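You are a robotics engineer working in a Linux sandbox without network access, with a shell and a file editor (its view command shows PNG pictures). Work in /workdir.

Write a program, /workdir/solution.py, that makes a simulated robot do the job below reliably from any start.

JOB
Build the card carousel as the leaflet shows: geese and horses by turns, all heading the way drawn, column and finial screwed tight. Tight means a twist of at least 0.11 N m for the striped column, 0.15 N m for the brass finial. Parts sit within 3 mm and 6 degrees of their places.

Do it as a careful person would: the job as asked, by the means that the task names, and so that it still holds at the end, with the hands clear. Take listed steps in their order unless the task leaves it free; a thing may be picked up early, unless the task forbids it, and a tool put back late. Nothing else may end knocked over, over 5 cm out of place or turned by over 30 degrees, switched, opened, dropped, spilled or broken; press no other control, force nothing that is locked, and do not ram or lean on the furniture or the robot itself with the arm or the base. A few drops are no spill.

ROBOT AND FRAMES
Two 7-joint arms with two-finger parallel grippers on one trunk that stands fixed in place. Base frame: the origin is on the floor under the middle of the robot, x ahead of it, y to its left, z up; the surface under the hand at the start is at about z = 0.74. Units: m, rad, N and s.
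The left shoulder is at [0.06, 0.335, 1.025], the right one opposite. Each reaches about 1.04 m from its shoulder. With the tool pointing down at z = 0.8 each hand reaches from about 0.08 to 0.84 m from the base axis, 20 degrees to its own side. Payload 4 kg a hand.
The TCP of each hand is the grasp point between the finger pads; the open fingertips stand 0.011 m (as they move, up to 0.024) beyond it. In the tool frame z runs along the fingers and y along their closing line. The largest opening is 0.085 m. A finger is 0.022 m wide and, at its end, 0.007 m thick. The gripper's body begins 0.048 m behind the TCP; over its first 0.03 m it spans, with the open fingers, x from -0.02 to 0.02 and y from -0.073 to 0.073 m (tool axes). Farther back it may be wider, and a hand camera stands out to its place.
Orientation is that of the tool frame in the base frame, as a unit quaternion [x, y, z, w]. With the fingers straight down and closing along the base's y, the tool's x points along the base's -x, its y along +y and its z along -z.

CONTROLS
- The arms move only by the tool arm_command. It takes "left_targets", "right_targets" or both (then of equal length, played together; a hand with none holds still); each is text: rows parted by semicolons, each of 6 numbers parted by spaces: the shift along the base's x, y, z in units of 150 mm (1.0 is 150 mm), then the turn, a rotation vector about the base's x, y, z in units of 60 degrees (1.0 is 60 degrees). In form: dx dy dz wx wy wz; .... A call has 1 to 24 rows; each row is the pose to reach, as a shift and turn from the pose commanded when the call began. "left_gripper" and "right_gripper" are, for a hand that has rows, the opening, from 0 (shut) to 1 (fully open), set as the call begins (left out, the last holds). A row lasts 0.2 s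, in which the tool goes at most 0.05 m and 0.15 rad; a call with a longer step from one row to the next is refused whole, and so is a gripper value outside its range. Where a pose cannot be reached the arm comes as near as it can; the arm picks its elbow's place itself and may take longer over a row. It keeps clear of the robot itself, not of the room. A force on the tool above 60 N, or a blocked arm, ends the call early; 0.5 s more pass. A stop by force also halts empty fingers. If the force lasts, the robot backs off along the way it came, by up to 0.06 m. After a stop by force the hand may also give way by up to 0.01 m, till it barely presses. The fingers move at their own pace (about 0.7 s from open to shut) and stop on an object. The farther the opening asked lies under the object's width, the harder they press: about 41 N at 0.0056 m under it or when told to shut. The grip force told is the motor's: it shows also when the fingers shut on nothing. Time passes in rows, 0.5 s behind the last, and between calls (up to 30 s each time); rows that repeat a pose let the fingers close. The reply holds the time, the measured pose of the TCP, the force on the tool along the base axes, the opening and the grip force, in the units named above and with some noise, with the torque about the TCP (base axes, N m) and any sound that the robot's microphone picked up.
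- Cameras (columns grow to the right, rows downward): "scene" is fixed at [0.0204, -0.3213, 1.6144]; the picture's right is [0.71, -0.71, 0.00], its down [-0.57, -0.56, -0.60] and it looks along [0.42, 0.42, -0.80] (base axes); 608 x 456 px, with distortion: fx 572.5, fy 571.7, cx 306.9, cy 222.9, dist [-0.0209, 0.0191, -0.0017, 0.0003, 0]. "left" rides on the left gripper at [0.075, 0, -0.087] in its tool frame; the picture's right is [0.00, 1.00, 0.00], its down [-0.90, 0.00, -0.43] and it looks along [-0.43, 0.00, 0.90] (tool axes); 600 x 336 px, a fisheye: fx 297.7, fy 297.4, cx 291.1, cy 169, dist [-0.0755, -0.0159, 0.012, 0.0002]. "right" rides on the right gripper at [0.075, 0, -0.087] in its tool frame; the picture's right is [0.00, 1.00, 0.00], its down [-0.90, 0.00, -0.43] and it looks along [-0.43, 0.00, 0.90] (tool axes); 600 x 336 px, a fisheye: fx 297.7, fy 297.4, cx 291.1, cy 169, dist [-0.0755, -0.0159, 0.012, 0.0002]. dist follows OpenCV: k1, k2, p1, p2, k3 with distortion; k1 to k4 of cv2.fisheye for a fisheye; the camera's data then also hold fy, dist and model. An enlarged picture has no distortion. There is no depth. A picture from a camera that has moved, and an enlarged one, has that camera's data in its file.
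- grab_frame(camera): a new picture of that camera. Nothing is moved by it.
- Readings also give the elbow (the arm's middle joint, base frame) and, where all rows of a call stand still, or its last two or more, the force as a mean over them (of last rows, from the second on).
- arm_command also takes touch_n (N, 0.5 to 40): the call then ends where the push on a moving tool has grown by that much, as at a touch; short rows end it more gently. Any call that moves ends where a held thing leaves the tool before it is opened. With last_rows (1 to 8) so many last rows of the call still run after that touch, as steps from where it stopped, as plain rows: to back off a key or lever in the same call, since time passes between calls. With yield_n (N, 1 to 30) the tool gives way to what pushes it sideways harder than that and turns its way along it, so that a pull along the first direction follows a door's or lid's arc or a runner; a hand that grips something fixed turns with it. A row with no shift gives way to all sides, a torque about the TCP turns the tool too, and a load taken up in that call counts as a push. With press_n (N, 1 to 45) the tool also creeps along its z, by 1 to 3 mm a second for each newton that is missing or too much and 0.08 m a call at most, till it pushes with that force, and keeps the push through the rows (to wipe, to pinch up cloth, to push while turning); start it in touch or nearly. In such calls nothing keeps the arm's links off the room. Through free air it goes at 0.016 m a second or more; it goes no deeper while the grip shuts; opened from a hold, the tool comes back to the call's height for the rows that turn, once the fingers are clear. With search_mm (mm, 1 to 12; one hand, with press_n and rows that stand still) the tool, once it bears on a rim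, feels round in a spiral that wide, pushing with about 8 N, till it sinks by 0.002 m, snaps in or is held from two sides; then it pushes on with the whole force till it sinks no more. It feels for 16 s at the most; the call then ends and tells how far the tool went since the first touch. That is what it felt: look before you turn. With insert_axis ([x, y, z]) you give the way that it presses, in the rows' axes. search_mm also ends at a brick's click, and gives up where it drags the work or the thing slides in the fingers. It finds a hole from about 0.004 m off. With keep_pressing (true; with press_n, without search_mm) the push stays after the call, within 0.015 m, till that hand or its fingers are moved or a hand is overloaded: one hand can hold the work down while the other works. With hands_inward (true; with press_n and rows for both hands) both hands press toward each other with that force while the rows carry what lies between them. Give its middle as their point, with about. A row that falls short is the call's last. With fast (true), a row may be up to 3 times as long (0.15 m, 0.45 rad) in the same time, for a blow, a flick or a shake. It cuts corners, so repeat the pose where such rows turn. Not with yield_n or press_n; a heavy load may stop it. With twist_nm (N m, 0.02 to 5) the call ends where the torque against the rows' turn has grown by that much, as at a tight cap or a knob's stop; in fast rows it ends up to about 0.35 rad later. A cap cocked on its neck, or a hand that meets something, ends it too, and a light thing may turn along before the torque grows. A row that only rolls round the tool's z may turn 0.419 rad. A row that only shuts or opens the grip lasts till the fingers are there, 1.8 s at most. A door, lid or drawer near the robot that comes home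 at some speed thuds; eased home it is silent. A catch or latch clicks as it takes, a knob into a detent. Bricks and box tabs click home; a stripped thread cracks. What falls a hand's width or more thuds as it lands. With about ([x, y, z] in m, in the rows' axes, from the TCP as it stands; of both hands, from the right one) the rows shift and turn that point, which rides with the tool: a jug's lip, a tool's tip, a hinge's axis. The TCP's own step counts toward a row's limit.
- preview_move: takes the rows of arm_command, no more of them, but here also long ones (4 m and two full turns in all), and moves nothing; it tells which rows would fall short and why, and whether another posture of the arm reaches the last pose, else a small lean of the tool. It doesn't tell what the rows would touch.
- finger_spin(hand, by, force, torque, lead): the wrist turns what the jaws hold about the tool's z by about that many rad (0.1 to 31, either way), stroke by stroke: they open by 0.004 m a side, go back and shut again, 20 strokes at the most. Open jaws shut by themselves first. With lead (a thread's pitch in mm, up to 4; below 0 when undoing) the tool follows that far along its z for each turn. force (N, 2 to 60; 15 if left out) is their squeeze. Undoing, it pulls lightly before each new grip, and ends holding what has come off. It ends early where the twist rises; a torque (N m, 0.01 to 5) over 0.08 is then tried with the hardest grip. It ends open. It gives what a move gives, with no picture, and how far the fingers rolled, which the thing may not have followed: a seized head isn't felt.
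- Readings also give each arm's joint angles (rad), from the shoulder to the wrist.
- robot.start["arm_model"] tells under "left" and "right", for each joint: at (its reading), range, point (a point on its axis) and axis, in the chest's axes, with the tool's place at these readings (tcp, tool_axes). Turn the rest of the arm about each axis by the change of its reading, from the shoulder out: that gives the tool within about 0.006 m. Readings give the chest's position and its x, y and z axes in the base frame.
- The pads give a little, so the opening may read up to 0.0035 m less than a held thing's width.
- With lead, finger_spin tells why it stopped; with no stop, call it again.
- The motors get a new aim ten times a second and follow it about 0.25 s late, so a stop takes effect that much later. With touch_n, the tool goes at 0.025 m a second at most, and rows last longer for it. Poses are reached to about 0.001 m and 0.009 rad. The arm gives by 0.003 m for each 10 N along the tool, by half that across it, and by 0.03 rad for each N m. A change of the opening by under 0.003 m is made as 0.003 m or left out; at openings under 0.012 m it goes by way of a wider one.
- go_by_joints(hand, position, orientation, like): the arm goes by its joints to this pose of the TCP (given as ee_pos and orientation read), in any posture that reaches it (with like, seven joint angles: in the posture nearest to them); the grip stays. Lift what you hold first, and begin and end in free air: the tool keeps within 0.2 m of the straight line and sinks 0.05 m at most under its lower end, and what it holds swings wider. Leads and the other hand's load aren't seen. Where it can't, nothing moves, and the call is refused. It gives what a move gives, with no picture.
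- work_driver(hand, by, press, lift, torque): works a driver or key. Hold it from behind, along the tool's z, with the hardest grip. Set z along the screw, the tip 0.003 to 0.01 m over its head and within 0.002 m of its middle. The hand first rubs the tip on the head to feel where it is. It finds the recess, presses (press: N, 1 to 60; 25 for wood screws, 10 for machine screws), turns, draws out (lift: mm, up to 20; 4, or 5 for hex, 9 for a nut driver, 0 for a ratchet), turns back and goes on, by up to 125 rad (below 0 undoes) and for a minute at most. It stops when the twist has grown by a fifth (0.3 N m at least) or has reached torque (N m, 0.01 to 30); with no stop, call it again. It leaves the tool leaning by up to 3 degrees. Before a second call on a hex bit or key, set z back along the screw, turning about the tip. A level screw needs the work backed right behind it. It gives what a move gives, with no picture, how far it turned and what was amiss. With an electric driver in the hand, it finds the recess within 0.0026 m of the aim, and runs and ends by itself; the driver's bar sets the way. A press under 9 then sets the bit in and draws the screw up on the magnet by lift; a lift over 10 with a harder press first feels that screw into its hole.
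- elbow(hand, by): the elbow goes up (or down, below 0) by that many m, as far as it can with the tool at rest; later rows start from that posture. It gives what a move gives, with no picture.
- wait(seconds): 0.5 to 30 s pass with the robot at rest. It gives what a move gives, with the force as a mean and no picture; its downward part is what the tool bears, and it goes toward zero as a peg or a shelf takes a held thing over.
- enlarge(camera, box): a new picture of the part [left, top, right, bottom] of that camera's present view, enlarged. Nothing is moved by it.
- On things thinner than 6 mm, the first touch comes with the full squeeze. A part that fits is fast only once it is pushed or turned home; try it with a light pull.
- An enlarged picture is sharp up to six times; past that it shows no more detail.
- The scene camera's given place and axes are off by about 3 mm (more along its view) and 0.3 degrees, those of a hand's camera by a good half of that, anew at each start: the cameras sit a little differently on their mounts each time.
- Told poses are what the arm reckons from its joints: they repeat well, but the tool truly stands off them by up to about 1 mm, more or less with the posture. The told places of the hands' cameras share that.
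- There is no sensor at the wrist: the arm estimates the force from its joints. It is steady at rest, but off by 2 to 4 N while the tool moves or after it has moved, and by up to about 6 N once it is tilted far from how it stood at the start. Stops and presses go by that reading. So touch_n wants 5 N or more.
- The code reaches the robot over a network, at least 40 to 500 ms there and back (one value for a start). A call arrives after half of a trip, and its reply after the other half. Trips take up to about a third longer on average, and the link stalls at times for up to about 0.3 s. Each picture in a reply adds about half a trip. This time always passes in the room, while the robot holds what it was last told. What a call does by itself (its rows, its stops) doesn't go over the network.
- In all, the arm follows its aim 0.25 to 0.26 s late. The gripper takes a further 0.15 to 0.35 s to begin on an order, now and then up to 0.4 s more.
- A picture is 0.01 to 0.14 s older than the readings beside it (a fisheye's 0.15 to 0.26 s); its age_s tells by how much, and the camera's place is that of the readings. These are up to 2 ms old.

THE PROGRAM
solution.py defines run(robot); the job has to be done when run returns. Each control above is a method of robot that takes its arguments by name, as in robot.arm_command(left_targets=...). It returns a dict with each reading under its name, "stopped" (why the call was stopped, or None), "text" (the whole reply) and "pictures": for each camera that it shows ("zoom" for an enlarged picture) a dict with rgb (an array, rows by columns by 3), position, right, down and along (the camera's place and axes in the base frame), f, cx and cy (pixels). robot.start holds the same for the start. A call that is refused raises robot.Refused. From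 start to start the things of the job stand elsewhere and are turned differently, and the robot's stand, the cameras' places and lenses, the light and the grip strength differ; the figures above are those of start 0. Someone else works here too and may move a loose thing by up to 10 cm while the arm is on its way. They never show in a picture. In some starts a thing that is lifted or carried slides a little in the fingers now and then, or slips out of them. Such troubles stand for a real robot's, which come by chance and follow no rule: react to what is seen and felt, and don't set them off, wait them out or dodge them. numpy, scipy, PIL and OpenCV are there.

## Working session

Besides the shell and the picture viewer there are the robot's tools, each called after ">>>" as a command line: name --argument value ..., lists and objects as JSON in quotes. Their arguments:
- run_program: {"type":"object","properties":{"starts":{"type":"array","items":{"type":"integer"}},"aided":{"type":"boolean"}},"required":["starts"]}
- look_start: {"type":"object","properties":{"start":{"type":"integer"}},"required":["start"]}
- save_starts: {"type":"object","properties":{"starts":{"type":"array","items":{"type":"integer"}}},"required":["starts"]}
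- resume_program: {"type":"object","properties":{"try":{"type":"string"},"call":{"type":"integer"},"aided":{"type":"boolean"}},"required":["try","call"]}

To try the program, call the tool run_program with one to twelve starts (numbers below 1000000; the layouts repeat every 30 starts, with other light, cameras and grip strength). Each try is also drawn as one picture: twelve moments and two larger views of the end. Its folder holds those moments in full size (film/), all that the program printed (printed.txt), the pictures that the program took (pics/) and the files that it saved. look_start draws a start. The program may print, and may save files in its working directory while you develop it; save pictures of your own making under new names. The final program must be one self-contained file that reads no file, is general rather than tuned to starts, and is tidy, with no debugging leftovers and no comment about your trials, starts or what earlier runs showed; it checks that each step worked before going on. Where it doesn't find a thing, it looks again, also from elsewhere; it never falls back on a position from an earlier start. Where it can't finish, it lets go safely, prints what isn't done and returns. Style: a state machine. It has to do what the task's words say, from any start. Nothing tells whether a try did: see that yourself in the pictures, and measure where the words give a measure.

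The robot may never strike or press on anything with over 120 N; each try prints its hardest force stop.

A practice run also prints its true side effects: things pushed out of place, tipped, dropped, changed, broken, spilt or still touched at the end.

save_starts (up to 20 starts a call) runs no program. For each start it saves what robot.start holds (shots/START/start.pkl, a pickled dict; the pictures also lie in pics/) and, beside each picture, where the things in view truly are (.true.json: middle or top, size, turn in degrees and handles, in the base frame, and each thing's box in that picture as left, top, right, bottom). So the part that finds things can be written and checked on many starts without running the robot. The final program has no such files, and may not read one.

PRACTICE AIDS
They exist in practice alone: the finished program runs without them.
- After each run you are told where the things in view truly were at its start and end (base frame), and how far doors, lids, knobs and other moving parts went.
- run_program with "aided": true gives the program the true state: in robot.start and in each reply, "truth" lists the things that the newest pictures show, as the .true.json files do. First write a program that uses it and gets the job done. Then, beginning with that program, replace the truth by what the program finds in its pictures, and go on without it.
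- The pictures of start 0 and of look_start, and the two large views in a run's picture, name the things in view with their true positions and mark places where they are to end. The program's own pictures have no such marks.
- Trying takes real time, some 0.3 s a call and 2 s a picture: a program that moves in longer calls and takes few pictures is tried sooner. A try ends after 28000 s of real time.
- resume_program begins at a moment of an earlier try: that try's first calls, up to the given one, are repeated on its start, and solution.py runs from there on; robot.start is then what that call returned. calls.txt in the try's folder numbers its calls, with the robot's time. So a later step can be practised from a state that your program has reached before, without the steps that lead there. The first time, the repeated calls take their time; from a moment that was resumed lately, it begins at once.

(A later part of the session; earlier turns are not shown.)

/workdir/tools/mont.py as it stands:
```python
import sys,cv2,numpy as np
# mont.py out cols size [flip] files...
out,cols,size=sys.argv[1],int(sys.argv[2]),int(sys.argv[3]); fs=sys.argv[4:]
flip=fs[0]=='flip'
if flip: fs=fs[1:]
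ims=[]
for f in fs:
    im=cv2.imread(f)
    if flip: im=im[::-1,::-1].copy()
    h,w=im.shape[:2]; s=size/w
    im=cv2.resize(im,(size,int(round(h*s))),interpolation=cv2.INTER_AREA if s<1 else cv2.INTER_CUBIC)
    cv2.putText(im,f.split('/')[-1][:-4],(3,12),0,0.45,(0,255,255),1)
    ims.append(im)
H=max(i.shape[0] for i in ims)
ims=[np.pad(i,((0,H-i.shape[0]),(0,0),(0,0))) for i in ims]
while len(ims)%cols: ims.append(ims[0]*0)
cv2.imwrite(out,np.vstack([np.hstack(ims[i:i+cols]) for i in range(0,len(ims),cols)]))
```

>>> run_program --starts '[100,101,102,103,104,105]'

```text
start 100: the program ran to its end; ended at 1917 s after 1133 calls; force stops 0; side effects: none; picture: runs/074_start100/film.png
truly, at the start (base frame, m): carousel base middle [0.563, -0.078, 0.78], turned -94.0 degrees; plastic washer middle [0.407, 0.067, 0.759], turned -94.0 degrees; carousel deck middle [0.444, 0.185, 0.762], turned -94.0 degrees; carousel goose middle [0.528, -0.231, 0.801], turned -94.0 degrees; carousel horse middle [0.524, -0.306, 0.801], turned -94.0 degrees; carousel goose middle [0.599, -0.386, 0.801], turned -94.0 degrees; carousel horse middle [0.608, -0.236, 0.801], turned -94.0 degrees; carousel goose middle [0.604, -0.311, 0.801], turned -94.0 degrees; carousel horse middle [0.519, -0.381, 0.801], turned -94.0 degrees; striped canopy middle [0.607, 0.185, 0.773], turned -94.0 degrees; pennant flag middle [0.413, -0.322, 0.777], turned -94.0 degrees; striped column middle [0.685, 0.015, 0.764], turned 9.0 degrees; brass finial middle [0.407, -0.255, 0.762], turned -73.0 degrees; tree layer middle [0.626, -0.665, 0.799], turned -90.0 degrees; battery light bar middle [0.579, -0.665, 0.757], turned -90.0 degrees; scalloped mount middle [0.674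, -0.665, 0.799], turned -90.0 degrees
truly, at the end (base frame, m): carousel base middle [0.563, -0.079, 0.78], turned -96.0 degrees; carousel deck middle [0.562, -0.079, 0.786], turned -66.0 degrees; carousel goose middle [0.515, -0.1, 0.824], turned -66.0 degrees; carousel horse middle [0.558, -0.131, 0.824], turned -6.0 degrees; carousel goose middle [0.604, -0.11, 0.824], turned 56.0 degrees; carousel horse middle [0.61, -0.058, 0.824], turned 114.0 degrees; carousel goose middle [0.568, -0.028, 0.824], turned 174.0 degrees; carousel horse middle [0.52, -0.049, 0.824], turned -126.0 degrees; striped canopy middle [0.563, -0.079, 0.896], turned -56.0 degrees; pennant flag middle [0.562, -0.091, 0.962], turned -94.0 degrees; striped column middle [0.563, -0.079, 0.865], turned 12.0 degrees; brass finial middle [0.563, -0.079, 0.933], turned 131.0 degrees; tree layer middle [0.626, -0.665, 0.799], turned -90.0 degrees; battery light bar middle [0.579, -0.665, 0.757], turned -90.0 degrees; scalloped mount middle [0.674, -0.665, 0.799], turned -90.0 degrees; grass layer middle [0.725, -0.665, 0.799], turned -90.0 degrees
The carousel is built.

start 101: the program ran to its end; ended at 1733 s after 1104 calls; force stops 0; side effects: none; picture: runs/074_start101/film.png
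truly, at the start (base frame, m): carousel base middle [0.498, -0.065, 0.78], turned -92.0 degrees; plastic washer middle [0.336, 0.075, 0.759], turned -92.0 degrees; carousel deck middle [0.337, 0.212, 0.762], turned 113.0 degrees; carousel goose middle [0.468, -0.219, 0.801], turned -92.0 degrees; carousel horse middle [0.466, -0.294, 0.801], turned -92.0 degrees; carousel goose middle [0.544, -0.371, 0.801], turned -92.0 degrees; carousel horse middle [0.548, -0.221, 0.801], turned -92.0 degrees; carousel goose middle [0.546, -0.296, 0.801], turned -92.0 degrees; carousel horse middle [0.464, -0.369, 0.801], turned -92.0 degrees; striped canopy middle [0.563, 0.209, 0.773], turned -176.0 degrees; pennant flag middle [0.356, -0.313, 0.777], turned -92.0 degrees; striped column middle [0.701, 0.05, 0.755], turned 164.0 degrees; brass finial middle [0.326, -0.181, 0.762], turned 40.0 degrees; carousel project board middle [0.443, -0.063, 0.751], turned -92.0 degrees; carousel leaflet middle [0.813, -0.083, 0.873], turned -94.0 degrees
truly, at the end (base frame, m): carousel base middle [0.497, -0.063, 0.78], turned -102.0 degrees; carousel deck middle [0.497, -0.063, 0.786], turned -130.0 degrees; carousel goose middle [0.448, -0.081, 0.824], turned -70.0 degrees; carousel horse middle [0.488, -0.114, 0.824], turned -10.0 degrees; carousel goose middle [0.537, -0.097, 0.824], turned 50.0 degrees; carousel horse middle [0.546, -0.045, 0.824], turned 110.0 degrees; carousel goose middle [0.506, -0.012, 0.824], turned 170.0 degrees; carousel horse middle [0.457, -0.03, 0.824], turned -131.0 degrees; striped canopy middle [0.497, -0.063, 0.896], turned -148.0 degrees; pennant flag middle [0.497, -0.076, 0.962], turned -92.0 degrees; striped column middle [0.497, -0.063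, 0.865], turned -23.0 degrees; brass finial middle [0.497, -0.063, 0.933], turned 65.0 degrees; tree layer middle [0.576, -0.615, 0.799], turned -90.0 degrees; battery light bar middle [0.529, -0.615, 0.757], turned -90.0 degrees; scalloped mount middle [0.624, -0.615, 0.799], turned -90.0 degrees; grass layer middle [0.675, -0.615, 0.799], turned -90.0 degrees
The carousel is built.

start 102: the program ran to its end; ended at 1206 s after 926 calls; force stops 0; side effects: none; picture: runs/074_start102/film.png
truly, at the start (base frame, m): carousel base middle [0.542, 0.017, 0.78], turned -90.0 degrees; plastic washer middle [0.378, 0.152, 0.759], turned -90.0 degrees; carousel deck middle [0.356, 0.289, 0.762], turned -73.0 degrees; carousel goose middle [0.517, -0.138, 0.801], turned -90.0 degrees; carousel horse middle [0.517, -0.213, 0.801], turned -90.0 degrees; carousel goose middle [0.597, -0.288, 0.801], turned -90.0 degrees; carousel horse middle [0.597, -0.139, 0.801], turned -90.0 degrees; carousel goose middle [0.597, -0.213, 0.801], turned -90.0 degrees; carousel horse middle [0.517, -0.288, 0.801], turned -90.0 degrees; striped canopy middle [0.57, 0.282, 0.773], turned -90.0 degrees; pennant flag middle [0.407, -0.236, 0.777], turned -90.0 degrees; striped column middle [0.703, 0.125, 0.755], turned 152.0 degrees; brass finial middle [0.355, -0.06, 0.762], turned 179.0 degrees; carousel project board middle [0.487, 0.017, 0.751], turned -90.0 degrees
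truly, at the end (base frame, m): carousel base middle [0.543, 0.017, 0.78], turned -90.0 degrees; plastic washer middle [0.549, 0.021, 0.784], turned 163.0 degrees; carousel deck middle [0.356, 0.289, 0.762], turned -73.0 degrees; carousel goose middle [0.517, -0.138, 0.801], turned -90.0 degrees; carousel horse middle [0.517, -0.213, 0.801], turned -90.0 degrees; carousel goose middle [0.597, -0.288, 0.801], turned -90.0 degrees; carousel horse middle [0.597, -0.139, 0.801], turned -90.0 degrees; carousel goose middle [0.597, -0.213, 0.801], turned -90.0 degrees; carousel horse middle [0.517, -0.288, 0.801], turned -90.0 degrees; striped canopy middle [0.57, 0.282, 0.773], turned -90.0 degrees; pennant flag middle [0.407, -0.236, 0.777], turned -90.0 degrees; striped column middle [0.703, 0.125, 0.755], turned 152.0 degrees; brass finial middle [0.355, -0.06, 0.762], turned 179.0 degrees; tree layer middle [0.626, -0.565, 0.799], turned -90.0 degrees; battery light bar middle [0.579, -0.565, 0.757], turned -90.0 degrees; scalloped mount middle [0.674, -0.565, 0.799], turned -90.0 degrees
MOUNT: the washer has left the fingers
FIND: the washer is not in sight
PICK: no hand can get at the washer
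PICK: the washer is not where it was seen
PICK: no hand can get at the washer
FIND: the washer is not in sight
FIND: the washer is not in sight
PICK: the washer is not where it was seen
PICK: no hand can get at the washer
PICK: no hand can get at the washer
Not done: washer, deck, column, goose, goose, goose, horse, horse, horse, canopy, finial, flag

start 103: the program ran to its end; ended at 1460 s after 924 calls; force stops 0; side effects: none; picture: runs/074_start103/film.png
truly, at the start (base frame, m): carousel base middle [0.467, -0.12, 0.78], turned -90.0 degrees; plastic washer middle [0.302, 0.016, 0.759], turned -90.0 degrees; carousel deck middle [0.289, 0.139, 0.762], turned -161.0 degrees; carousel goose middle [0.441, -0.274, 0.801], turned -90.0 degrees; carousel horse middle [0.441, -0.35, 0.801], turned -90.0 degrees; carousel goose middle [0.521, -0.425, 0.801], turned -90.0 degrees; carousel horse middle [0.521, -0.275, 0.801], turned -90.0 degrees; carousel goose middle [0.521, -0.35, 0.801], turned -90.0 degrees; carousel horse middle [0.441, -0.425, 0.801], turned -90.0 degrees; striped canopy middle [0.495, 0.145, 0.773], turned -90.0 degrees; pennant flag middle [0.331, -0.372, 0.777], turned -90.0 degrees; striped column middle [0.507, 0.015, 0.814], turned -90.0 degrees; brass finial middle [0.325, -0.162, 0.762], turned 128.0 degrees; tree layer middle [0.526, -0.665, 0.799], turned -90.0 degrees; scalloped mount middle [0.574, -0.665, 0.799], turned -90.0 degrees; grass layer middle [0.625, -0.665, 0.799], turned -90.0 degrees
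truly, at the end (base frame, m): carousel base middle [0.465, -0.121, 0.78], turned -139.0 degrees; carousel deck middle [0.465, -0.121, 0.786], turned 89.0 degrees; carousel goose middle [0.413, -0.12, 0.824], turned -91.0 degrees; carousel horse middle [0.439, -0.075, 0.824], turned -151.0 degrees; carousel goose middle [0.491, -0.166, 0.824], turned 29.0 degrees; carousel horse middle [0.52, -0.121, 0.824], turned 89.0 degrees; carousel goose middle [0.49, -0.079, 0.824], turned 149.0 degrees; carousel horse middle [0.439, -0.165, 0.824], turned -31.0 degrees; striped canopy middle [0.465, -0.12, 0.896], turned 179.0 degrees; pennant flag middle [0.465, -0.134, 0.962], turned -90.0 degrees; striped column middle [0.465, -0.121, 0.865], turned 101.0 degrees; brass finial middle [0.465, -0.121, 0.933], turned 2.0 degrees; tree layer middle [0.526, -0.665, 0.799], turned -90.0 degrees; battery light bar middle [0.479, -0.665, 0.757], turned -90.0 degrees; scalloped mount middle [0.574, -0.665, 0.799], turned -90.0 degrees; grass layer middle [0.625, -0.665, 0.799], turned -90.0 degrees
The carousel is built.

start 104: the program ran to its end; ended at 2655 s after 1850 calls; force stops 0; side effects: none; picture: runs/074_start104/film.png
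truly, at the start (base frame, m): carousel base middle [0.592, 0.019, 0.78], turned -90.0 degrees; plastic washer middle [0.426, 0.153, 0.759], turned -90.0 degrees; carousel deck middle [0.416, 0.303, 0.762], turned -47.0 degrees; carousel goose middle [0.568, -0.136, 0.801], turned -90.0 degrees; carousel horse middle [0.569, -0.211, 0.801], turned -90.0 degrees; carousel goose middle [0.649, -0.285, 0.801], turned -90.0 degrees; carousel horse middle [0.648, -0.135, 0.801], turned -90.0 degrees; carousel goose middle [0.649, -0.21, 0.801], turned -90.0 degrees; carousel horse middle [0.569, -0.286, 0.801], turned -90.0 degrees; striped canopy middle [0.642, 0.3, 0.773], turned -70.0 degrees; pennant flag middle [0.459, -0.234, 0.777], turned -90.0 degrees; striped column middle [0.631, 0.155, 0.814], turned -90.0 degrees; brass finial middle [0.503, -0.155, 0.762], turned 25.0 degrees; carousel project board middle [0.537, 0.019, 0.751], turned -90.0 degrees; battery light bar middle [0.629, -0.565, 0.757], turned -90.0 degrees; tree layer middle [0.676, -0.565, 0.799], turned -90.0 degrees
truly, at the end (base frame, m): carousel base middle [0.594, 0.021, 0.78], turned -135.0 degrees; carousel deck middle [0.594, 0.021, 0.786], turned -31.0 degrees; carousel goose middle [0.568, 0.066, 0.824], turned -150.0 degrees; carousel horse middle [0.542, 0.021, 0.824], turned -89.0 degrees; carousel goose middle [0.567, -0.024, 0.824], turned -31.0 degrees; carousel horse middle [0.62, 0.066, 0.824], turned 150.0 degrees; striped canopy middle [0.594, 0.021, 0.896], turned -154.0 degrees; pennant flag middle [0.589, 0.186, 0.751], turned 5.0 degrees; striped column middle [0.594, 0.021, 0.865], turned -30.0 degrees; brass finial middle [0.594, 0.021, 0.933], turned -170.0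 degrees; battery light bar middle [0.629, -0.565, 0.757], turned -90.0 degrees; tree layer middle [0.676, -0.565, 0.799], turned -90.0 degrees; scalloped mount middle [0.724, -0.565, 0.799], turned -90.0 degrees
MOUNT: the horse does not go into its seat
MOUNT: the horse does not go into its seat
FIND: the horse is not in sight
CHECK: the flag does not sit in its place
PICK: the fingers did not close on the flag
PICK: the fingers did not close on the flag
PICK: the fingers did not close on the flag
PICK: the fingers did not close on the flag
PICK: the fingers did not close on the flag
PICK: the fingers did not close on the flag
PICK: the fingers did not close on the flag
PICK: the fingers did not close on the flag
PICK: the fingers did not close on the flag
Not done: flag

start 105: the program ran to its end; ended at 1599 s after 978 calls; force stops 0; side effects: none; picture: runs/074_start105/film.png
truly, at the start (base frame, m): carousel base middle [0.504, -0.024, 0.78], turned -88.0 degrees; plastic washer middle [0.335, 0.106, 0.759], turned -88.0 degrees; carousel deck middle [0.361, 0.227, 0.762], turned -88.0 degrees; carousel goose middle [0.484, -0.18, 0.801], turned -88.0 degrees; carousel horse middle [0.486, -0.255, 0.801], turned -88.0 degrees; carousel goose middle [0.569, -0.327, 0.801], turned -88.0 degrees; carousel horse middle [0.564, -0.177, 0.801], turned -88.0 degrees; carousel goose middle [0.566, -0.252, 0.801], turned -88.0 degrees; carousel horse middle [0.489, -0.33, 0.801], turned -88.0 degrees; striped canopy middle [0.523, 0.242, 0.773], turned -88.0 degrees; pennant flag middle [0.377, -0.281, 0.777], turned -88.0 degrees; striped column middle [0.708, -0.017, 0.755], turned 164.0 degrees; brass finial middle [0.443, -0.224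, 0.762], turned -179.0 degrees; carousel project board middle [0.449, -0.026, 0.751], turned -88.0 degrees; tree layer middle [0.576, -0.615, 0.799], turned -90.0 degrees
truly, at the end (base frame, m): carousel base middle [0.504, -0.022, 0.78], turned -100.0 degrees; carousel deck middle [0.505, -0.022, 0.786], turned 172.0 degrees; carousel goose middle [0.456, -0.042, 0.824], turned -68.0 degrees; carousel horse middle [0.498, -0.074, 0.824], turned -8.0 degrees; carousel goose middle [0.546, -0.054, 0.824], turned 52.0 degrees; carousel horse middle [0.552, -0.002, 0.824], turned 113.0 degrees; carousel goose middle [0.511, 0.029, 0.824], turned 171.0 degrees; carousel horse middle [0.463, 0.009, 0.824], turned -128.0 degrees; striped canopy middle [0.504, -0.022, 0.896], turned -43.0 degrees; pennant flag middle [0.505, -0.035, 0.962], turned -88.0 degrees; striped column middle [0.504, -0.022, 0.865], turned -69.0 degrees; brass finial middle [0.504, -0.022, 0.933], turned -118.0 degrees; tree layer middle [0.576, -0.615, 0.799], turned -90.0 degrees; battery light bar middle [0.529, -0.615, 0.757], turned -90.0 degrees; scalloped mount middle [0.624, -0.615, 0.799], turned -90.0 degrees; grass layer middle [0.675, -0.615, 0.799], turned -90.0 degrees
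The carousel is built.
```

```bash
cd /workdir; ls runs/074_start102/pics | grep -c png; ls runs/074_start102/pics | grep png | sed -n '20,44p' | tr '\n' ' '; echo; ls runs/074_start104/pics | grep png | tail -16 | tr '\n' ' '; ls runs/074_start104/; ls runs/074_start104/film; tail -3 runs/074_start104/calls.txt
```

```text
202
094_zoom.png 098_zoom.png 103_zoom.png 107_zoom.png 112_zoom.png 118_zoom.png 125_zoom.png 135_zoom.png 136_zoom.png 140_zoom.png 141_right.png 143_right.png 145_right.png 147_right.png 150_right.png 160_left.png 164_left.png 168_left.png 173_left.png 181_right.png 185_right.png 189_right.png 193_right.png 198_zoom.png 204_zoom.png 
912_right.png 919_zoom.png 924_zoom.png 929_zoom.png 940_zoom.png 945_zoom.png 946_zoom.png 947_right.png 949_right.png 951_right.png 962_zoom.png 963_zoom.png 968_zoom.png 974_zoom.png 979_zoom.png 987_zoom.png calls.txt
film
film.png
pics
printed.txt
solution.py
00_0s.png
01_50s.png
02_145s.png
03_237s.png
04_390s.png
05_603s.png
06_921s.png
07_1134s.png
08_1398s.png
09_1720s.png
10_2375s.png
11_2655s.png
1848 2650.8 s arm_command
1849 2650.9 s preview_move
1850 2654.9 s arm_command
```

```bash
cd /workdir && P=runs/074_start102/pics; Q=runs/074_start104/pics; L=$(ls $Q | grep zoom.png | sort -n | tail -3 | sed "s#^#$Q/#"); echo $L; python tools/mont.py out/a.png 4 380 $P/136_zoom.png $P/140_zoom.png $P/198_zoom.png $P/204_zoom.png $(ls $P | grep zoom.png | sort -n | tail -1 | sed "s#^#$P/#") $L; ls $Q | grep png | sort -n | tail -8 | tr '\n' ' '
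```

```text
runs/074_start104/pics/1904_zoom.png runs/074_start104/pics/1908_zoom.png runs/074_start104/pics/1915_zoom.png
1878_left.png 1885_right.png 1889_right.png 1893_right.png 1897_right.png 1904_zoom.png 1908_zoom.png 1915_zoom.png 
```

View /workdir/out/a.png

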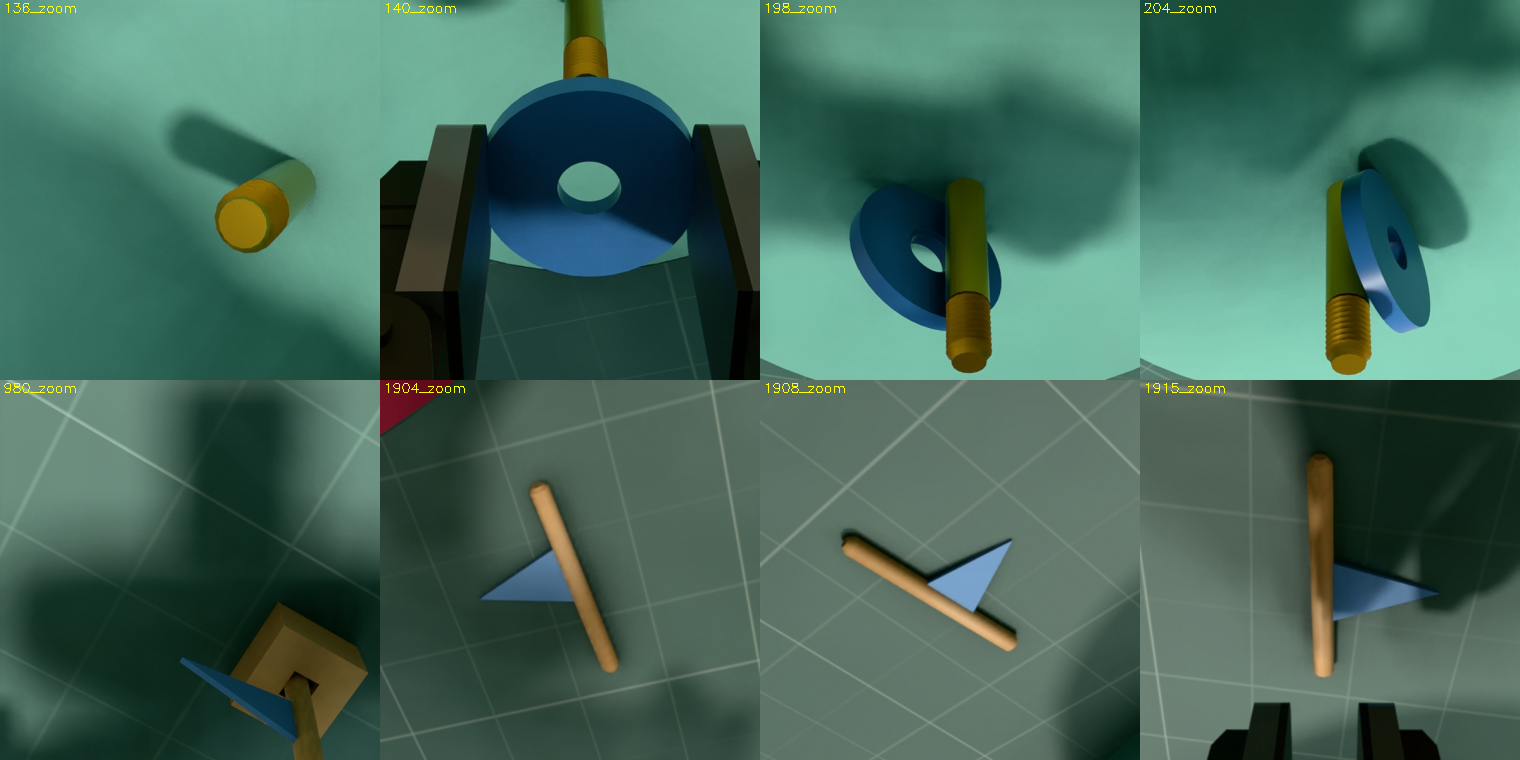

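```bash
cd /workdir && wc -l src/*.py && cat src/00_head.py src/25_kinds.py
```

```text
   194 src/00_head.py
   266 src/10_vision.py
   130 src/15_survey.py
   130 src/20_shapes.py
   261 src/25_kinds.py
   241 src/30_hand.py
   304 src/35_room.py
   260 src/40_plan.py
   233 src/45_eyes.py
   449 src/50_job.py
  2468 total
"""Builds the card carousel of the leaflet, with two arms and their hand cameras.

The program is a state machine that takes each part of the leaflet through the states FIND, PICK, MOUNT,
SCREW and CHECK. Parts are spotted by their colours in wide pictures and measured by their outlines
in enlarged ones. A state that does not work out raises Trouble, which leads to RECOVER.

Lengths are in metres and angles in radians, in the robot's base frame.
"""
from collections import Counter, deque
from dataclasses import dataclass, field, replace
from enum import Enum, auto
from functools import lru_cache, partial
from heapq import heapify, heappop, heappush
from typing import Callable

import cv2
import numpy as np
from scipy.ndimage import gaussian_filter1d
from scipy.optimize import least_squares
from scipy.spatial.transform import Rotation

MM = 0.001
DEG = np.pi / 180
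EX, EY, EZ = np.eye(3)

# The workplace.
TABLE_Z, MAT_Z = 0.740, 0.749
MAT_HALF = np.array([165, 390]) * MM
LEAFLET_HALF_WIDTH, LEAFLET_LENGTH, LEAFLET_LEAN = 210 * MM, 305 * MM, 30 * DEG
HOLDER_TOP = MAT_Z + 11 * MM

# The kit.
BASE_RADIUS, BASE_HEIGHT, BASE_BEVEL = 76 * MM, 20 * MM, 2 * MM
SHAFT_RADIUS, TIP_RADIUS, SHAFT_BEVEL, SPINDLE_LENGTH, BORE_RADIUS = 4 * MM, 3 * MM, 2 * MM, 43 * MM, 4.5 * MM
WASHER_RADIUS, WASHER_HEIGHT = 16 * MM, 4 * MM
DECK_RADIUS, DECK_HEIGHT, DECK_HUB_RADIUS, DECK_HUB_HEIGHT = 70 * MM, 10 * MM, 15 * MM, 16 * MM
SLOT_CIRCLE, SLOT_LENGTH, SLOT_WIDTH = 52 * MM, 14.6 * MM, 3.3 * MM
COLUMN_RADIUS, COLUMN_HEIGHT, ROD_LENGTH = 15 * MM, 78 * MM, 53 * MM
CANOPY_RADIUS, CANOPY_RIM, CANOPY_HEIGHT = 77.8 * MM, 8 * MM, 48 * MM
CANOPY_HUB_RADIUS, CANOPY_HUB_HEIGHT, CANOPY_SKIRT = 12 * MM, 14 * MM, 5.5 * MM
FINIAL_RADIUS, FINIAL_WAIST, FINIAL_HEIGHT = 12 * MM, 14 * MM, 27 * MM
FINIAL_TOP_RADIUS, FINIAL_BORE = 7 * MM, 2.75 * MM
FIGURE_HEIGHT, FIGURE_THICKNESS, TAB_LENGTH = 91.5 * MM, 3 * MM, 9.6 * MM
FLAG_RADIUS, FLAG_LENGTH = 2.5 * MM, 57 * MM

# Heights in the finished carousel.
BASE_TOP = MAT_Z + BASE_HEIGHT
SPINDLE_TOP = BASE_TOP + SPINDLE_LENGTH
DECK_TOP = BASE_TOP + WASHER_HEIGHT + DECK_HEIGHT
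COLUMN_TOP = DECK_TOP + DECK_HUB_HEIGHT + 0.5 * MM + COLUMN_HEIGHT
ROD_TOP = COLUMN_TOP + ROD_LENGTH
CANOPY_TOP = ROD_TOP - 10.5 * MM
FINIAL_TOP = CANOPY_TOP + FINIAL_HEIGHT
FLAG_DEPTH = 13 * MM
THREAD_LENGTH = 3.5 * MM
UPRIGHT = 2 * DEG  # the greatest lean of a figure that is left as it is

# The robot.
SHOULDER = {"left": np.array([0.06, 0.335, 1.025]), "right": np.array([0.06, -0.335, 1.025])}
UPPER_ARM, FOREARM, WRIST_TO_TCP = 0.4207, 0.3144, 0.3095
FULL_OPENING, FINGER_WIDTH = 85 * MM, 22 * MM
EASY_POSTURE = np.array([-0.65, 0.2, 0.0, 1.6, 0.0, 1.35, 0.8])  # the joints of either arm at rest, elbow up


class Trouble(Exception):
    """A step did not work out."""


# ---------------------------------------------------------------- geometry

def unit(v):
    return np.asarray(v, float) / np.linalg.norm(v, axis=-1, keepdims=True)


def dot(a, b):
    return (a * b).sum(-1)


def heading(angle):
    """The level unit vector at this angle from the base's x."""
    return np.array([np.cos(angle), np.sin(angle), 0.0])


def bearing(v):
    return np.arctan2(v[1], v[0])


def wrap(angle, period=2 * np.pi):
    return (angle + period / 2) % period - period / 2


def angle_about(axis, a, b):
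    """The angle from a to b, both square to the axis."""
    return np.arctan2(dot(np.cross(a, b), axis), dot(a, b))


def at_height(point, z):
    return np.array([point[0], point[1], z])


def level_distance(a, b):
    return np.hypot(a[0] - b[0], a[1] - b[1])


def turn(vector):
    """The rotation matrix of a rotation vector."""
    return cv2.Rodrigues(np.asarray(vector, float))[0]


def turn_vector(matrix):
    return Rotation.from_matrix(matrix).as_rotvec()


def turn_onto(a, b):
    """The least rotation that takes direction a to direction b."""
    axis = np.cross(unit(a), unit(b))
    sine = np.linalg.norm(axis)
    return turn(axis / max(sine, 1e-12) * np.arctan2(sine, unit(a) @ unit(b)))


def turns(vectors):
    return Rotation.from_rotvec(vectors).as_matrix()


def turn_between(a, b):
    return np.arccos(np.clip(((a.R * b.R).sum((-1, -2)) - 1) / 2, -1, 1))


def tool_axes(yaw, tilt=0.0):
    """Fingers down, camera towards the robot; leant by tilt to the camera's side, then yawed."""
    return turn(yaw * EZ) @ turn(-tilt * EY) @ np.diag([-1.0, 1.0, -1.0])


def millimetres(*values):
    return np.array(values, float) * MM


def degrees(start, stop, step):
    return np.arange(start, stop, step) * DEG


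class Pose:
    """A rigid frame: its origin p and the matrix R whose columns are its axes."""

    def __init__(self, p=(0, 0, 0), R=np.eye(3)):
        self.p, self.R = np.array(p, float), np.array(R, float)

    @staticmethod
    def stack(poses):
        """Many poses as one, so that they can be multiplied from the right at once."""
        return Pose([pose.p for pose in poses], [pose.R for pose in poses])

    def __getitem__(self, index):
        return Pose(self.p[index], self.R[index])

    def __matmul__(self, other):
        return Pose(self.p + self.R @ other.p, self.R @ other.R)

    def point(self, local):
        return self.p + np.asarray(local, float) @ self.R.T

    def inverse(self):
        back = np.linalg.inv(self.R)
        return Pose(-back @ self.p, back)

    def shifted(self, by):
        return Pose(self.p + by, self.R)

    def turned(self, vector, pivot):
        rotation = turn(vector)
        return Pose(pivot + rotation @ (self.p - pivot), rotation @ self.R)

    def nudged(self, six):
        """Shifted and turned a little in its own axes."""
        return self @ Pose(six[:3], turn(six[3:]))

    def spun(self, angle):
        """Turned about the upright through its origin."""
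        return self.turned(angle * EZ, self.p)

    def erect(self):
        """Turned the least way that makes z point up."""
        return Pose(self.p, turn_onto(self.R[:, 2], EZ) @ self.R)

    @property
    def lean(self):
        return np.arccos(np.clip(self.R[2, 2], -1, 1))

    @property
    def yaw(self):
        return bearing(self.R[:, 1]) - np.pi / 2


CAMERA = Pose([0.075, 0.0, -0.0877], turn(-25.47 * DEG * EY) @ turn(90 * DEG * EZ))  # in the tool's axes


# ---------------------------------------------------------------- the kinds of parts

class Prism:
    """A solid along z: a rectangle with these half sides, widened all round by the radius."""

    def __init__(self, low, high, radius=0.0, half=(0, 0), x=0.0):
        self.low, self.high, self.radius, self.half, self.x = low, high, radius, np.array(half), x

    def distance(self, points):
        """How far points lie outside it."""
        x, y, z = points.T
        x, y = np.maximum(np.abs(x - self.x) - self.half[0], 0), np.maximum(np.abs(y) - self.half[1], 0)
        beside = np.maximum(np.sqrt(x * x + y * y) - self.radius, 0)
        beyond = np.maximum(np.maximum(self.low - z, z - self.high), 0)
        return np.sqrt(beside * beside + beyond * beyond)

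    def surface(self, spacing=12 * MM):
        corners = np.array([(1, 1, 0), (-1, 1, 0), (-1, -1, 0), (1, -1, 0), (1, 1, 0)]) * np.append(self.half, 0)
        rim = (ring(0, self.radius, max(8, int(6 * self.radius / spacing))) if self.radius
               else np.concatenate([corners[1:], polygon(corners, spacing)[:, 0]]))
        levels = np.linspace(self.low, self.high, int((self.high - self.low) / (1.5 * spacing)) + 2)
        return np.concatenate([rim + [self.x, 0, z] for z in levels])


def ring(z, radius, count):
    return circle(z, radius, count)[:, 0]


def rings(count, *levels):
    """Points on circles about z, each given in millimetres as its height and radius."""
    return np.concatenate([ring(z * MM, radius * MM, count) for z, radius in levels])


def on_axis(*heights):
    return np.outer(heights, EZ) * MM


def fingertip_reach(opening):
    """How far the fingertips stand beyond the TCP; they swing out on a link as they shut."""
    return np.sqrt(57.5 ** 2 - (opening / MM / 2 - 5.5) ** 2) * MM - 33 * MM


@dataclass
class Grip:
    """A way to hold a part."""
    tool: Pose      # in the part's frame
    width: float
    opening: float  # of the fingers before they shut, and after they let go
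    dislike: float = 0.0


def grips(width, lowest, inset, tilts, yaws=range(0, 360, 15), x=0.0):
    """Grips on a thing this wide with no finger lower than lowest.

    The tool's axis meets the upright through x at inset behind the fingertips. The first tilt is liked best.
    """
    choices, opening = [], width + (14 * MM if width < 10 * MM else 12 * MM)
    for tilt in np.array(tilts) * DEG:
        z = lowest + inset * np.cos(tilt) + FINGER_WIDTH / 2 * abs(np.sin(tilt))
        back = Pose((inset - fingertip_reach(width)) * EZ)
        choices += [Grip(Pose([x, 0, z], tool_axes(yaw * DEG, tilt)) @ back, width, opening,
                         0.7 * abs(tilt - tilts[0] * DEG)) for yaw in yaws]
    return choices


def leaning_grips(width, lowest):
    """Grips on a round part that stands too close to something for an upright hand."""
    return [replace(grip, dislike=1.0) for grip in grips(width, lowest, 3 * MM, (-25, 25), range(0, 360, 30))]


LAID = Pose(R=turn(90 * DEG * EY))  # a round part on its side, with its top towards x
ROUND_ROLLS = [(1.5 * abs(roll), roll) for roll in degrees(-30, 31, 10)]
FACES, EDGES = [(0.0, -90 * DEG), (0.0, 90 * DEG)], [(0.0, 0.0), (0.0, np.pi)]
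ON_ITS_SIDE, ON_A_FACE = ((90, 0),), ((90, -90), (90, 90))  # ways to lie, as lean and roll in degrees
ON_AN_EDGE, PROPPED_UP = ((77, 0), (77, 180), (109, 180)), ((2, 0), (15, 0), (28, 0), (41, 0))
LEANING = ((0, 0), (20, -90), (20, 90), (55, -90), (55, 90))


def lying_grips(width, along, depth, rolls=ROUND_ROLLS, spare=12 * MM, dislike=0.0):
    """Grips on a part that lies on its side: upright ones, and such that can stand it up.

    The fingers reach below its axis by the depth, and come down with this much to spare between them.
    rolls are their turns about that axis, each with its dislike.
    """
    return [Grip(LAID.inverse() @ grip.tool.turned(roll * EX, np.zeros(3)), width, width + spare,
                 dislike + 0.3 * grip.dislike + cost)
            for yaw, tilts in ((0, (-45, -55, -35, -20, 0, 15, 30)), (180, (0, -30, -15, 20, -45, -55)))
            for grip in grips(width, -depth, 0.7 * depth, tilts, (yaw,), along) for cost, roll in rolls]


def edge_grips(width, along, dislike=0.0):
    """Grips on the edges of a flat part that lies on either face; the deeper, the better."""
    return [grip for depth in millimetres(3, 2.2, 1.5, 0.8)
            for grip in lying_grips(width, along, depth, FACES, 8 * MM, dislike + 0.3 - 100 * depth)]


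@dataclass(eq=False)
class Kind:
    """What is known of a part before it is seen."""
    name: str
    shape: Callable
    patches: list                       # its colours, as it stands
    solids: list                        # its bulk
    seat: float                         # the height of its foot in the carousel
    rests: tuple = (MAT_Z,)             # heights at which its foot may be found
    period: float = 0.0                 # the turn after which it looks alike; 0 if it is round
    falls: tuple = (PROPPED_UP,)        # the sorts of ways in which it may come to lie
    grips: list = field(default_factory=list)
    lying_grips: list = field(default_factory=list)
    lying_patches: dict = field(default_factory=dict)  # its colours for each such sort, if they differ
    socket: Callable = None             # the shape of what it is put on or in, with the origin at the mouth
    mouth: float = 0.0                  # the height of that mouth
    foot: Callable = None               # for a slim part, the shape of the end that goes in
    beyond_foot: Callable = None
    twist: float = 0.0                  # the least twist that counts as tight, in N m
    run_down: float = 0.0               # how far it is turned briskly down its thread
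    home: float = 0.0                   # and how far in all, at the least
    signs: int = 0                      # how many signs of tightness it takes

    def __post_init__(self):
        self.surface = np.concatenate([solid.surface() for solid in self.solids])
        self.thread = THREAD_LENGTH if self.twist else 0.0
        self.height = self.surface[:, 2].max()
        self.middle = self.height / 2 * EZ
        self.size = np.linalg.norm(self.surface - self.middle, axis=1).max()
        self.radius = np.linalg.norm(self.surface[:, :2], axis=1).max()

    def standing(self, step):
        """The ways in which it may stand over the origin, by steps of turn."""
        return [Pose(z * EZ).spun(yaw) for z in self.rests for yaw in np.arange(0, self.period or step, step)]

    def fallen(self, step, floors, ways=None):
        """The poses in which it may lie on these floors, in the given ways or any, with its middle over the origin."""
        tipped = [Pose(R=turn(lean * DEG * EY)) @ Pose(-self.middle).spun(roll * DEG)
                  for lean, roll in ways or sum(self.falls, ())]
        return [Pose((z - pose.point(self.surface)[:, 2].min()) * EZ).spun(yaw) @ pose
                for pose in tipped for z in floors for yaw in np.arange(0, 2 * np.pi, step)]

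    def guesses(self, spotted):
        """How it may be placed where it was spotted, each with its leeway about its middle; the likeliest first."""
        middle, sector, spin = spotted.point(self.middle), 60 * DEG, 32 if self.period else 0
        yaws = sector * np.array([0, 3, 1, -1, 2, -2] if self.period > sector else [0])
        standing = [(Pose(at_height(middle, z)).spun(spotted.yaw + yaw), leeway(10, 10, 0, (0, 0, spin)))
                    for z in sorted(self.rests, key=lambda z: abs(z - spotted.p[2])) for yaw in yaws]
        if spotted.lean < 45 * DEG:
            tipped = [(spotted, leeway(10, 10, 12, (20, 20, spin)))]
            upright = tipped + standing if spotted.p[2] > max(self.rests) + 3 * MM else standing + tipped
        elif self.foot:
            return [(spotted @ Pose(R=turn(flip * EZ)), leeway(8, 12, 8, (25, 12, 35))) for flip in (0, np.pi)]
        else:
            upright = [(spotted, leeway(6, 10, 0.17 * self.height / MM, (12, 12, 0)))] + standing
        lying = self.fallen(sector, (MAT_Z,)) if self.lying_grips and not self.foot else []
        return upright + [(pose.shifted(at_height(middle, 0)), leeway(8, 10, 10, (32, 25, 0))) for pose in lying]

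    def second_guesses(self, pose):
        """For a fallen slim part of which only the pole has been fitted: rolled any way, and with either end first."""
        poses = [pose, pose.turned(np.pi * pose.R[:, 0], pose.point(self.middle))]
        return [(guess, leeway(3, 3, 10, (4, 4, 180))) for guess in poses if self.foot and pose.lean > 20 * DEG]


def figure(name, body, colour, points):
    own = [Patch(colour, points, 0.7), Patch("gold yellow", on_axis(24, 32, 68, 80, 94), 0.6),
           Patch("white pink", in_plane((-12, 68), (-14, 80), (14, 86)), wanted=False)]
    in_holder = [Patch("wood", millimetres((12, 6, 10), (-12, 6, 10), (12, -6, 10), (-12, -6, 10))),
                 Patch("white pink wood", rings(8, (30, 30)), 0.8, wanted=False)]
    face_up = [Patch(colour, in_plane((-3, 5), (3, 5)), 0.4),
               Patch("gold", in_plane((-11, 21), (11, 21), (-11, 90), (11, 90), (0, 110)), wanted=False)]
    beside_pole = millimetres(*[(0, y, z) for y in (-12, 12) for z in (8, 82, 96)])
    edge_up = [Patch(f"{colour} gold yellow", on_axis(*heights), 0.8) for heights in ((4, 12, 22, 32), (76, 86, 96))]
    edge_up += [Patch(f"{colour} gold", points, wanted=False) for points in (beside_pole, on_axis(-10, 112))]
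    solids = [Prism(0, TAB_LENGTH + FIGURE_HEIGHT, half=millimetres(3.5, 1.5)),
              Prism(27 * MM, 74 * MM, half=millimetres(23, 1.5))]
    return Kind(
        name, joined(lower_pole_shape, upper_pole_shape, card(body)), own + in_holder, solids, DECK_TOP - TAB_LENGTH,
        rests=(HOLDER_TOP - TAB_LENGTH,), period=2 * np.pi, falls=(ON_A_FACE, ON_AN_EDGE, LEANING),
        grips=grips(FIGURE_THICKNESS, 76 * MM, 17 * MM, (30, 20, 25, 35), (0, 180)),
        lying_grips=(edge_grips(7 * MM, 88 * MM) + edge_grips(22 * MM, 12 * MM, 0.3)
                     + lying_grips(FIGURE_THICKNESS, 88 * MM, 12 * MM, EDGES, 14 * MM)
                     + lying_grips(FIGURE_THICKNESS, 50 * MM, 4 * MM, EDGES, 14 * MM, dislike=0.5)),
        lying_patches={ON_A_FACE: own + face_up, ON_AN_EDGE: own[:1] + edge_up, LEANING: own + face_up},
        socket=raised(slot_shape, -TAB_LENGTH), mouth=DECK_TOP, foot=tab_shape, beyond_foot=beyond_tab)


BASE = Kind(
    "base", base_shape,
    [Patch("mint", np.concatenate([rings(16, (20, 70)), rings(4, (20, 35))])),
     Patch("mint", rings(16, (20, 83)), wanted=False), Patch("gold yellow", on_axis(35, 45, 55), 0.6)],
    [Prism(0, BASE_HEIGHT, BASE_RADIUS), Prism(BASE_HEIGHT, BASE_HEIGHT + SPINDLE_LENGTH, SHAFT_RADIUS)], MAT_Z)

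WASHER = Kind(
    "washer", washer_shape,
    [Patch("blue", rings(8, (4, 11))), Patch("blue", rings(8, (4, 22)), wanted=False)],
    [Prism(0, WASHER_HEIGHT, WASHER_RADIUS)], BASE_TOP, rests=(MAT_Z + 8 * MM, MAT_Z),
    grips=grips(2 * WASHER_RADIUS, 0.3 * MM, 0, (0,)), socket=shaft_shape, mouth=SPINDLE_TOP)

DECK = Kind(
    "deck", deck_shape,
    [Patch("yellow", np.concatenate([rings(16, (10, 64)), rings(6, (10, 32))])),
     Patch("yellow", rings(16, (10, 78)), wanted=False)],
    [Prism(0, DECK_HEIGHT, DECK_RADIUS), Prism(DECK_HEIGHT, DECK_HEIGHT + DECK_HUB_HEIGHT, DECK_HUB_RADIUS)],
    BASE_TOP + WASHER_HEIGHT, period=60 * DEG,
    grips=grips(2 * DECK_HUB_RADIUS, DECK_HEIGHT + 2 * MM, 6 * MM, (0, -10, -20)),
    socket=shaft_shape, mouth=SPINDLE_TOP)

COLUMN = Kind(
    "column", column_shape,
    [Patch("red pink white", rings(4, (5, 8), (26, 8), (51, 8), (76, 8))),
     Patch("red", rings(5, (11, 7), (41, 7), (71, 7)), 0.3), Patch("gold", on_axis(92, 99, 106, 113, 120, 127), 0.6),
     Patch("red pink", np.concatenate([rings(4, (21, 32), (61, 32)), on_axis(-14, 99, 107)]), wanted=False)],
    [Prism(0, COLUMN_HEIGHT, COLUMN_RADIUS), Prism(COLUMN_HEIGHT, COLUMN_HEIGHT + ROD_LENGTH, SHAFT_RADIUS)],
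    COLUMN_TOP - COLUMN_HEIGHT, falls=(ON_ITS_SIDE,),
    grips=grips(2 * COLUMN_RADIUS, COLUMN_HEIGHT - 11 * MM, 0, (0,)) + leaning_grips(2 * COLUMN_RADIUS, 52 * MM),
    lying_grips=(lying_grips(2 * COLUMN_RADIUS, 58 * MM, 13 * MM)
                 + lying_grips(2 * COLUMN_RADIUS, 58 * MM, 9 * MM, dislike=0.3)
                 + lying_grips(2 * SHAFT_RADIUS, COLUMN_HEIGHT + 27 * MM, 11 * MM, dislike=0.8)
                 + lying_grips(2 * SHAFT_RADIUS, COLUMN_HEIGHT + 27 * MM, 5 * MM, spare=6 * MM, dislike=1.1)
                 + lying_grips(2 * COLUMN_RADIUS, 50 * MM, 5 * MM, spare=6 * MM, dislike=1.0)
                 + lying_grips(2 * COLUMN_RADIUS, 25 * MM, 5 * MM, spare=6 * MM, dislike=1.2)),
    socket=shaft_shape, mouth=SPINDLE_TOP, twist=0.11, run_down=1068 * DEG, home=1086 * DEG, signs=6)

GOOSE = figure("goose", GOOSE_BODY, "white", in_plane((-15, 46), (-8, 41), (5, 43), (8, 50), (11.5, 62), (12, 70)))
HORSE = figure("horse", HORSE_BODY, "pink", in_plane((-10, 50), (-2, 46), (7, 49), (11, 60), (17, 63), (-15, 36)))

CANOPY = Kind(
    "canopy", canopy_shape,
    [Patch("red pink white", np.concatenate([rings(16, (9, 72)), rings(7, (23, 40))])),
     Patch("red", rings(19, (14, 60)), 0.4), Patch("red", rings(19, (6, 86)), wanted=False),
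     Patch("yellow", rings(4, (48, 8)), 0.6)],
    [Prism(0, 12 * MM, CANOPY_RADIUS), Prism(12 * MM, 22 * MM, 62 * MM), Prism(22 * MM, 32 * MM, 40 * MM),
     Prism(32 * MM, CANOPY_HEIGHT, CANOPY_HUB_RADIUS)],
    CANOPY_TOP - CANOPY_HEIGHT,
    grips=grips(2 * CANOPY_HUB_RADIUS, CANOPY_HEIGHT - CANOPY_HUB_HEIGHT + 1 * MM, 6 * MM, (0, -10, -20)),
    socket=raised(shaft_shape, CANOPY_SKIRT), mouth=ROD_TOP - CANOPY_SKIRT)

FINIAL = Kind(
    "finial", finial_shape,
    [Patch("gold yellow", np.concatenate([rings(6, (7, 7)), rings(3, (21, 4))])), Patch("gold", rings(6, (9, 6)), 0.5),
     Patch("yellow wood", rings(10, (7, 21)), wanted=False)],
    [Prism(0, FINIAL_WAIST, FINIAL_RADIUS), Prism(FINIAL_WAIST, FINIAL_HEIGHT, FINIAL_TOP_RADIUS)],
    CANOPY_TOP, falls=(ON_ITS_SIDE,),
    grips=grips(2 * FINIAL_RADIUS, 2 * MM, 0, (0,)) + leaning_grips(2 * FINIAL_RADIUS, 1 * MM),
    lying_grips=lying_grips(2 * FINIAL_RADIUS, 13 * MM, 9 * MM),
    socket=shaft_shape, mouth=ROD_TOP, twist=0.15, run_down=1125 * DEG, home=1175 * DEG, signs=3)

FLAG_PATCHES = [Patch("blue", in_plane((6, 29.5), (6, 34.5), (12, 32)), 0.5),
                Patch("wood", on_axis(18, 26, 34, 42, 50), 0.6)]
FLAG = Kind(
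    "flag", flag_shape,
    FLAG_PATCHES + [Patch("wood", rings(6, (11, 8))), Patch("wood blue", rings(8, (11, 26)), 0.8, wanted=False)],
    [Prism(0, FLAG_LENGTH, FLAG_RADIUS), Prism(24 * MM, 40 * MM, half=millimetres(12, 1), x=14 * MM)],
    FINIAL_TOP - FLAG_DEPTH, period=2 * np.pi, falls=(ON_A_FACE,),
    grips=grips(2 * FLAG_RADIUS, 36 * MM, 12 * MM, (20, 10, 30), (0, 180)),
    lying_grips=edge_grips(2 * FLAG_RADIUS, 45 * MM) + edge_grips(2 * FLAG_RADIUS, 9 * MM, 0.3),
    lying_patches={ON_A_FACE: FLAG_PATCHES + [Patch("wood", on_axis(4, 11), 0.5),
                                              Patch("blue", in_plane((-7, 30), (14, 19), (14, 42)), wanted=False)]},
    socket=socket_shape, mouth=FINIAL_TOP, foot=flag_foot_shape, beyond_foot=beyond_flag_foot)

FIGURES = (GOOSE, HORSE)
STEPS = [WASHER, DECK, COLUMN] + 3 * [GOOSE] + 3 * [HORSE] + [CANOPY, FINIAL, FLAG]
```

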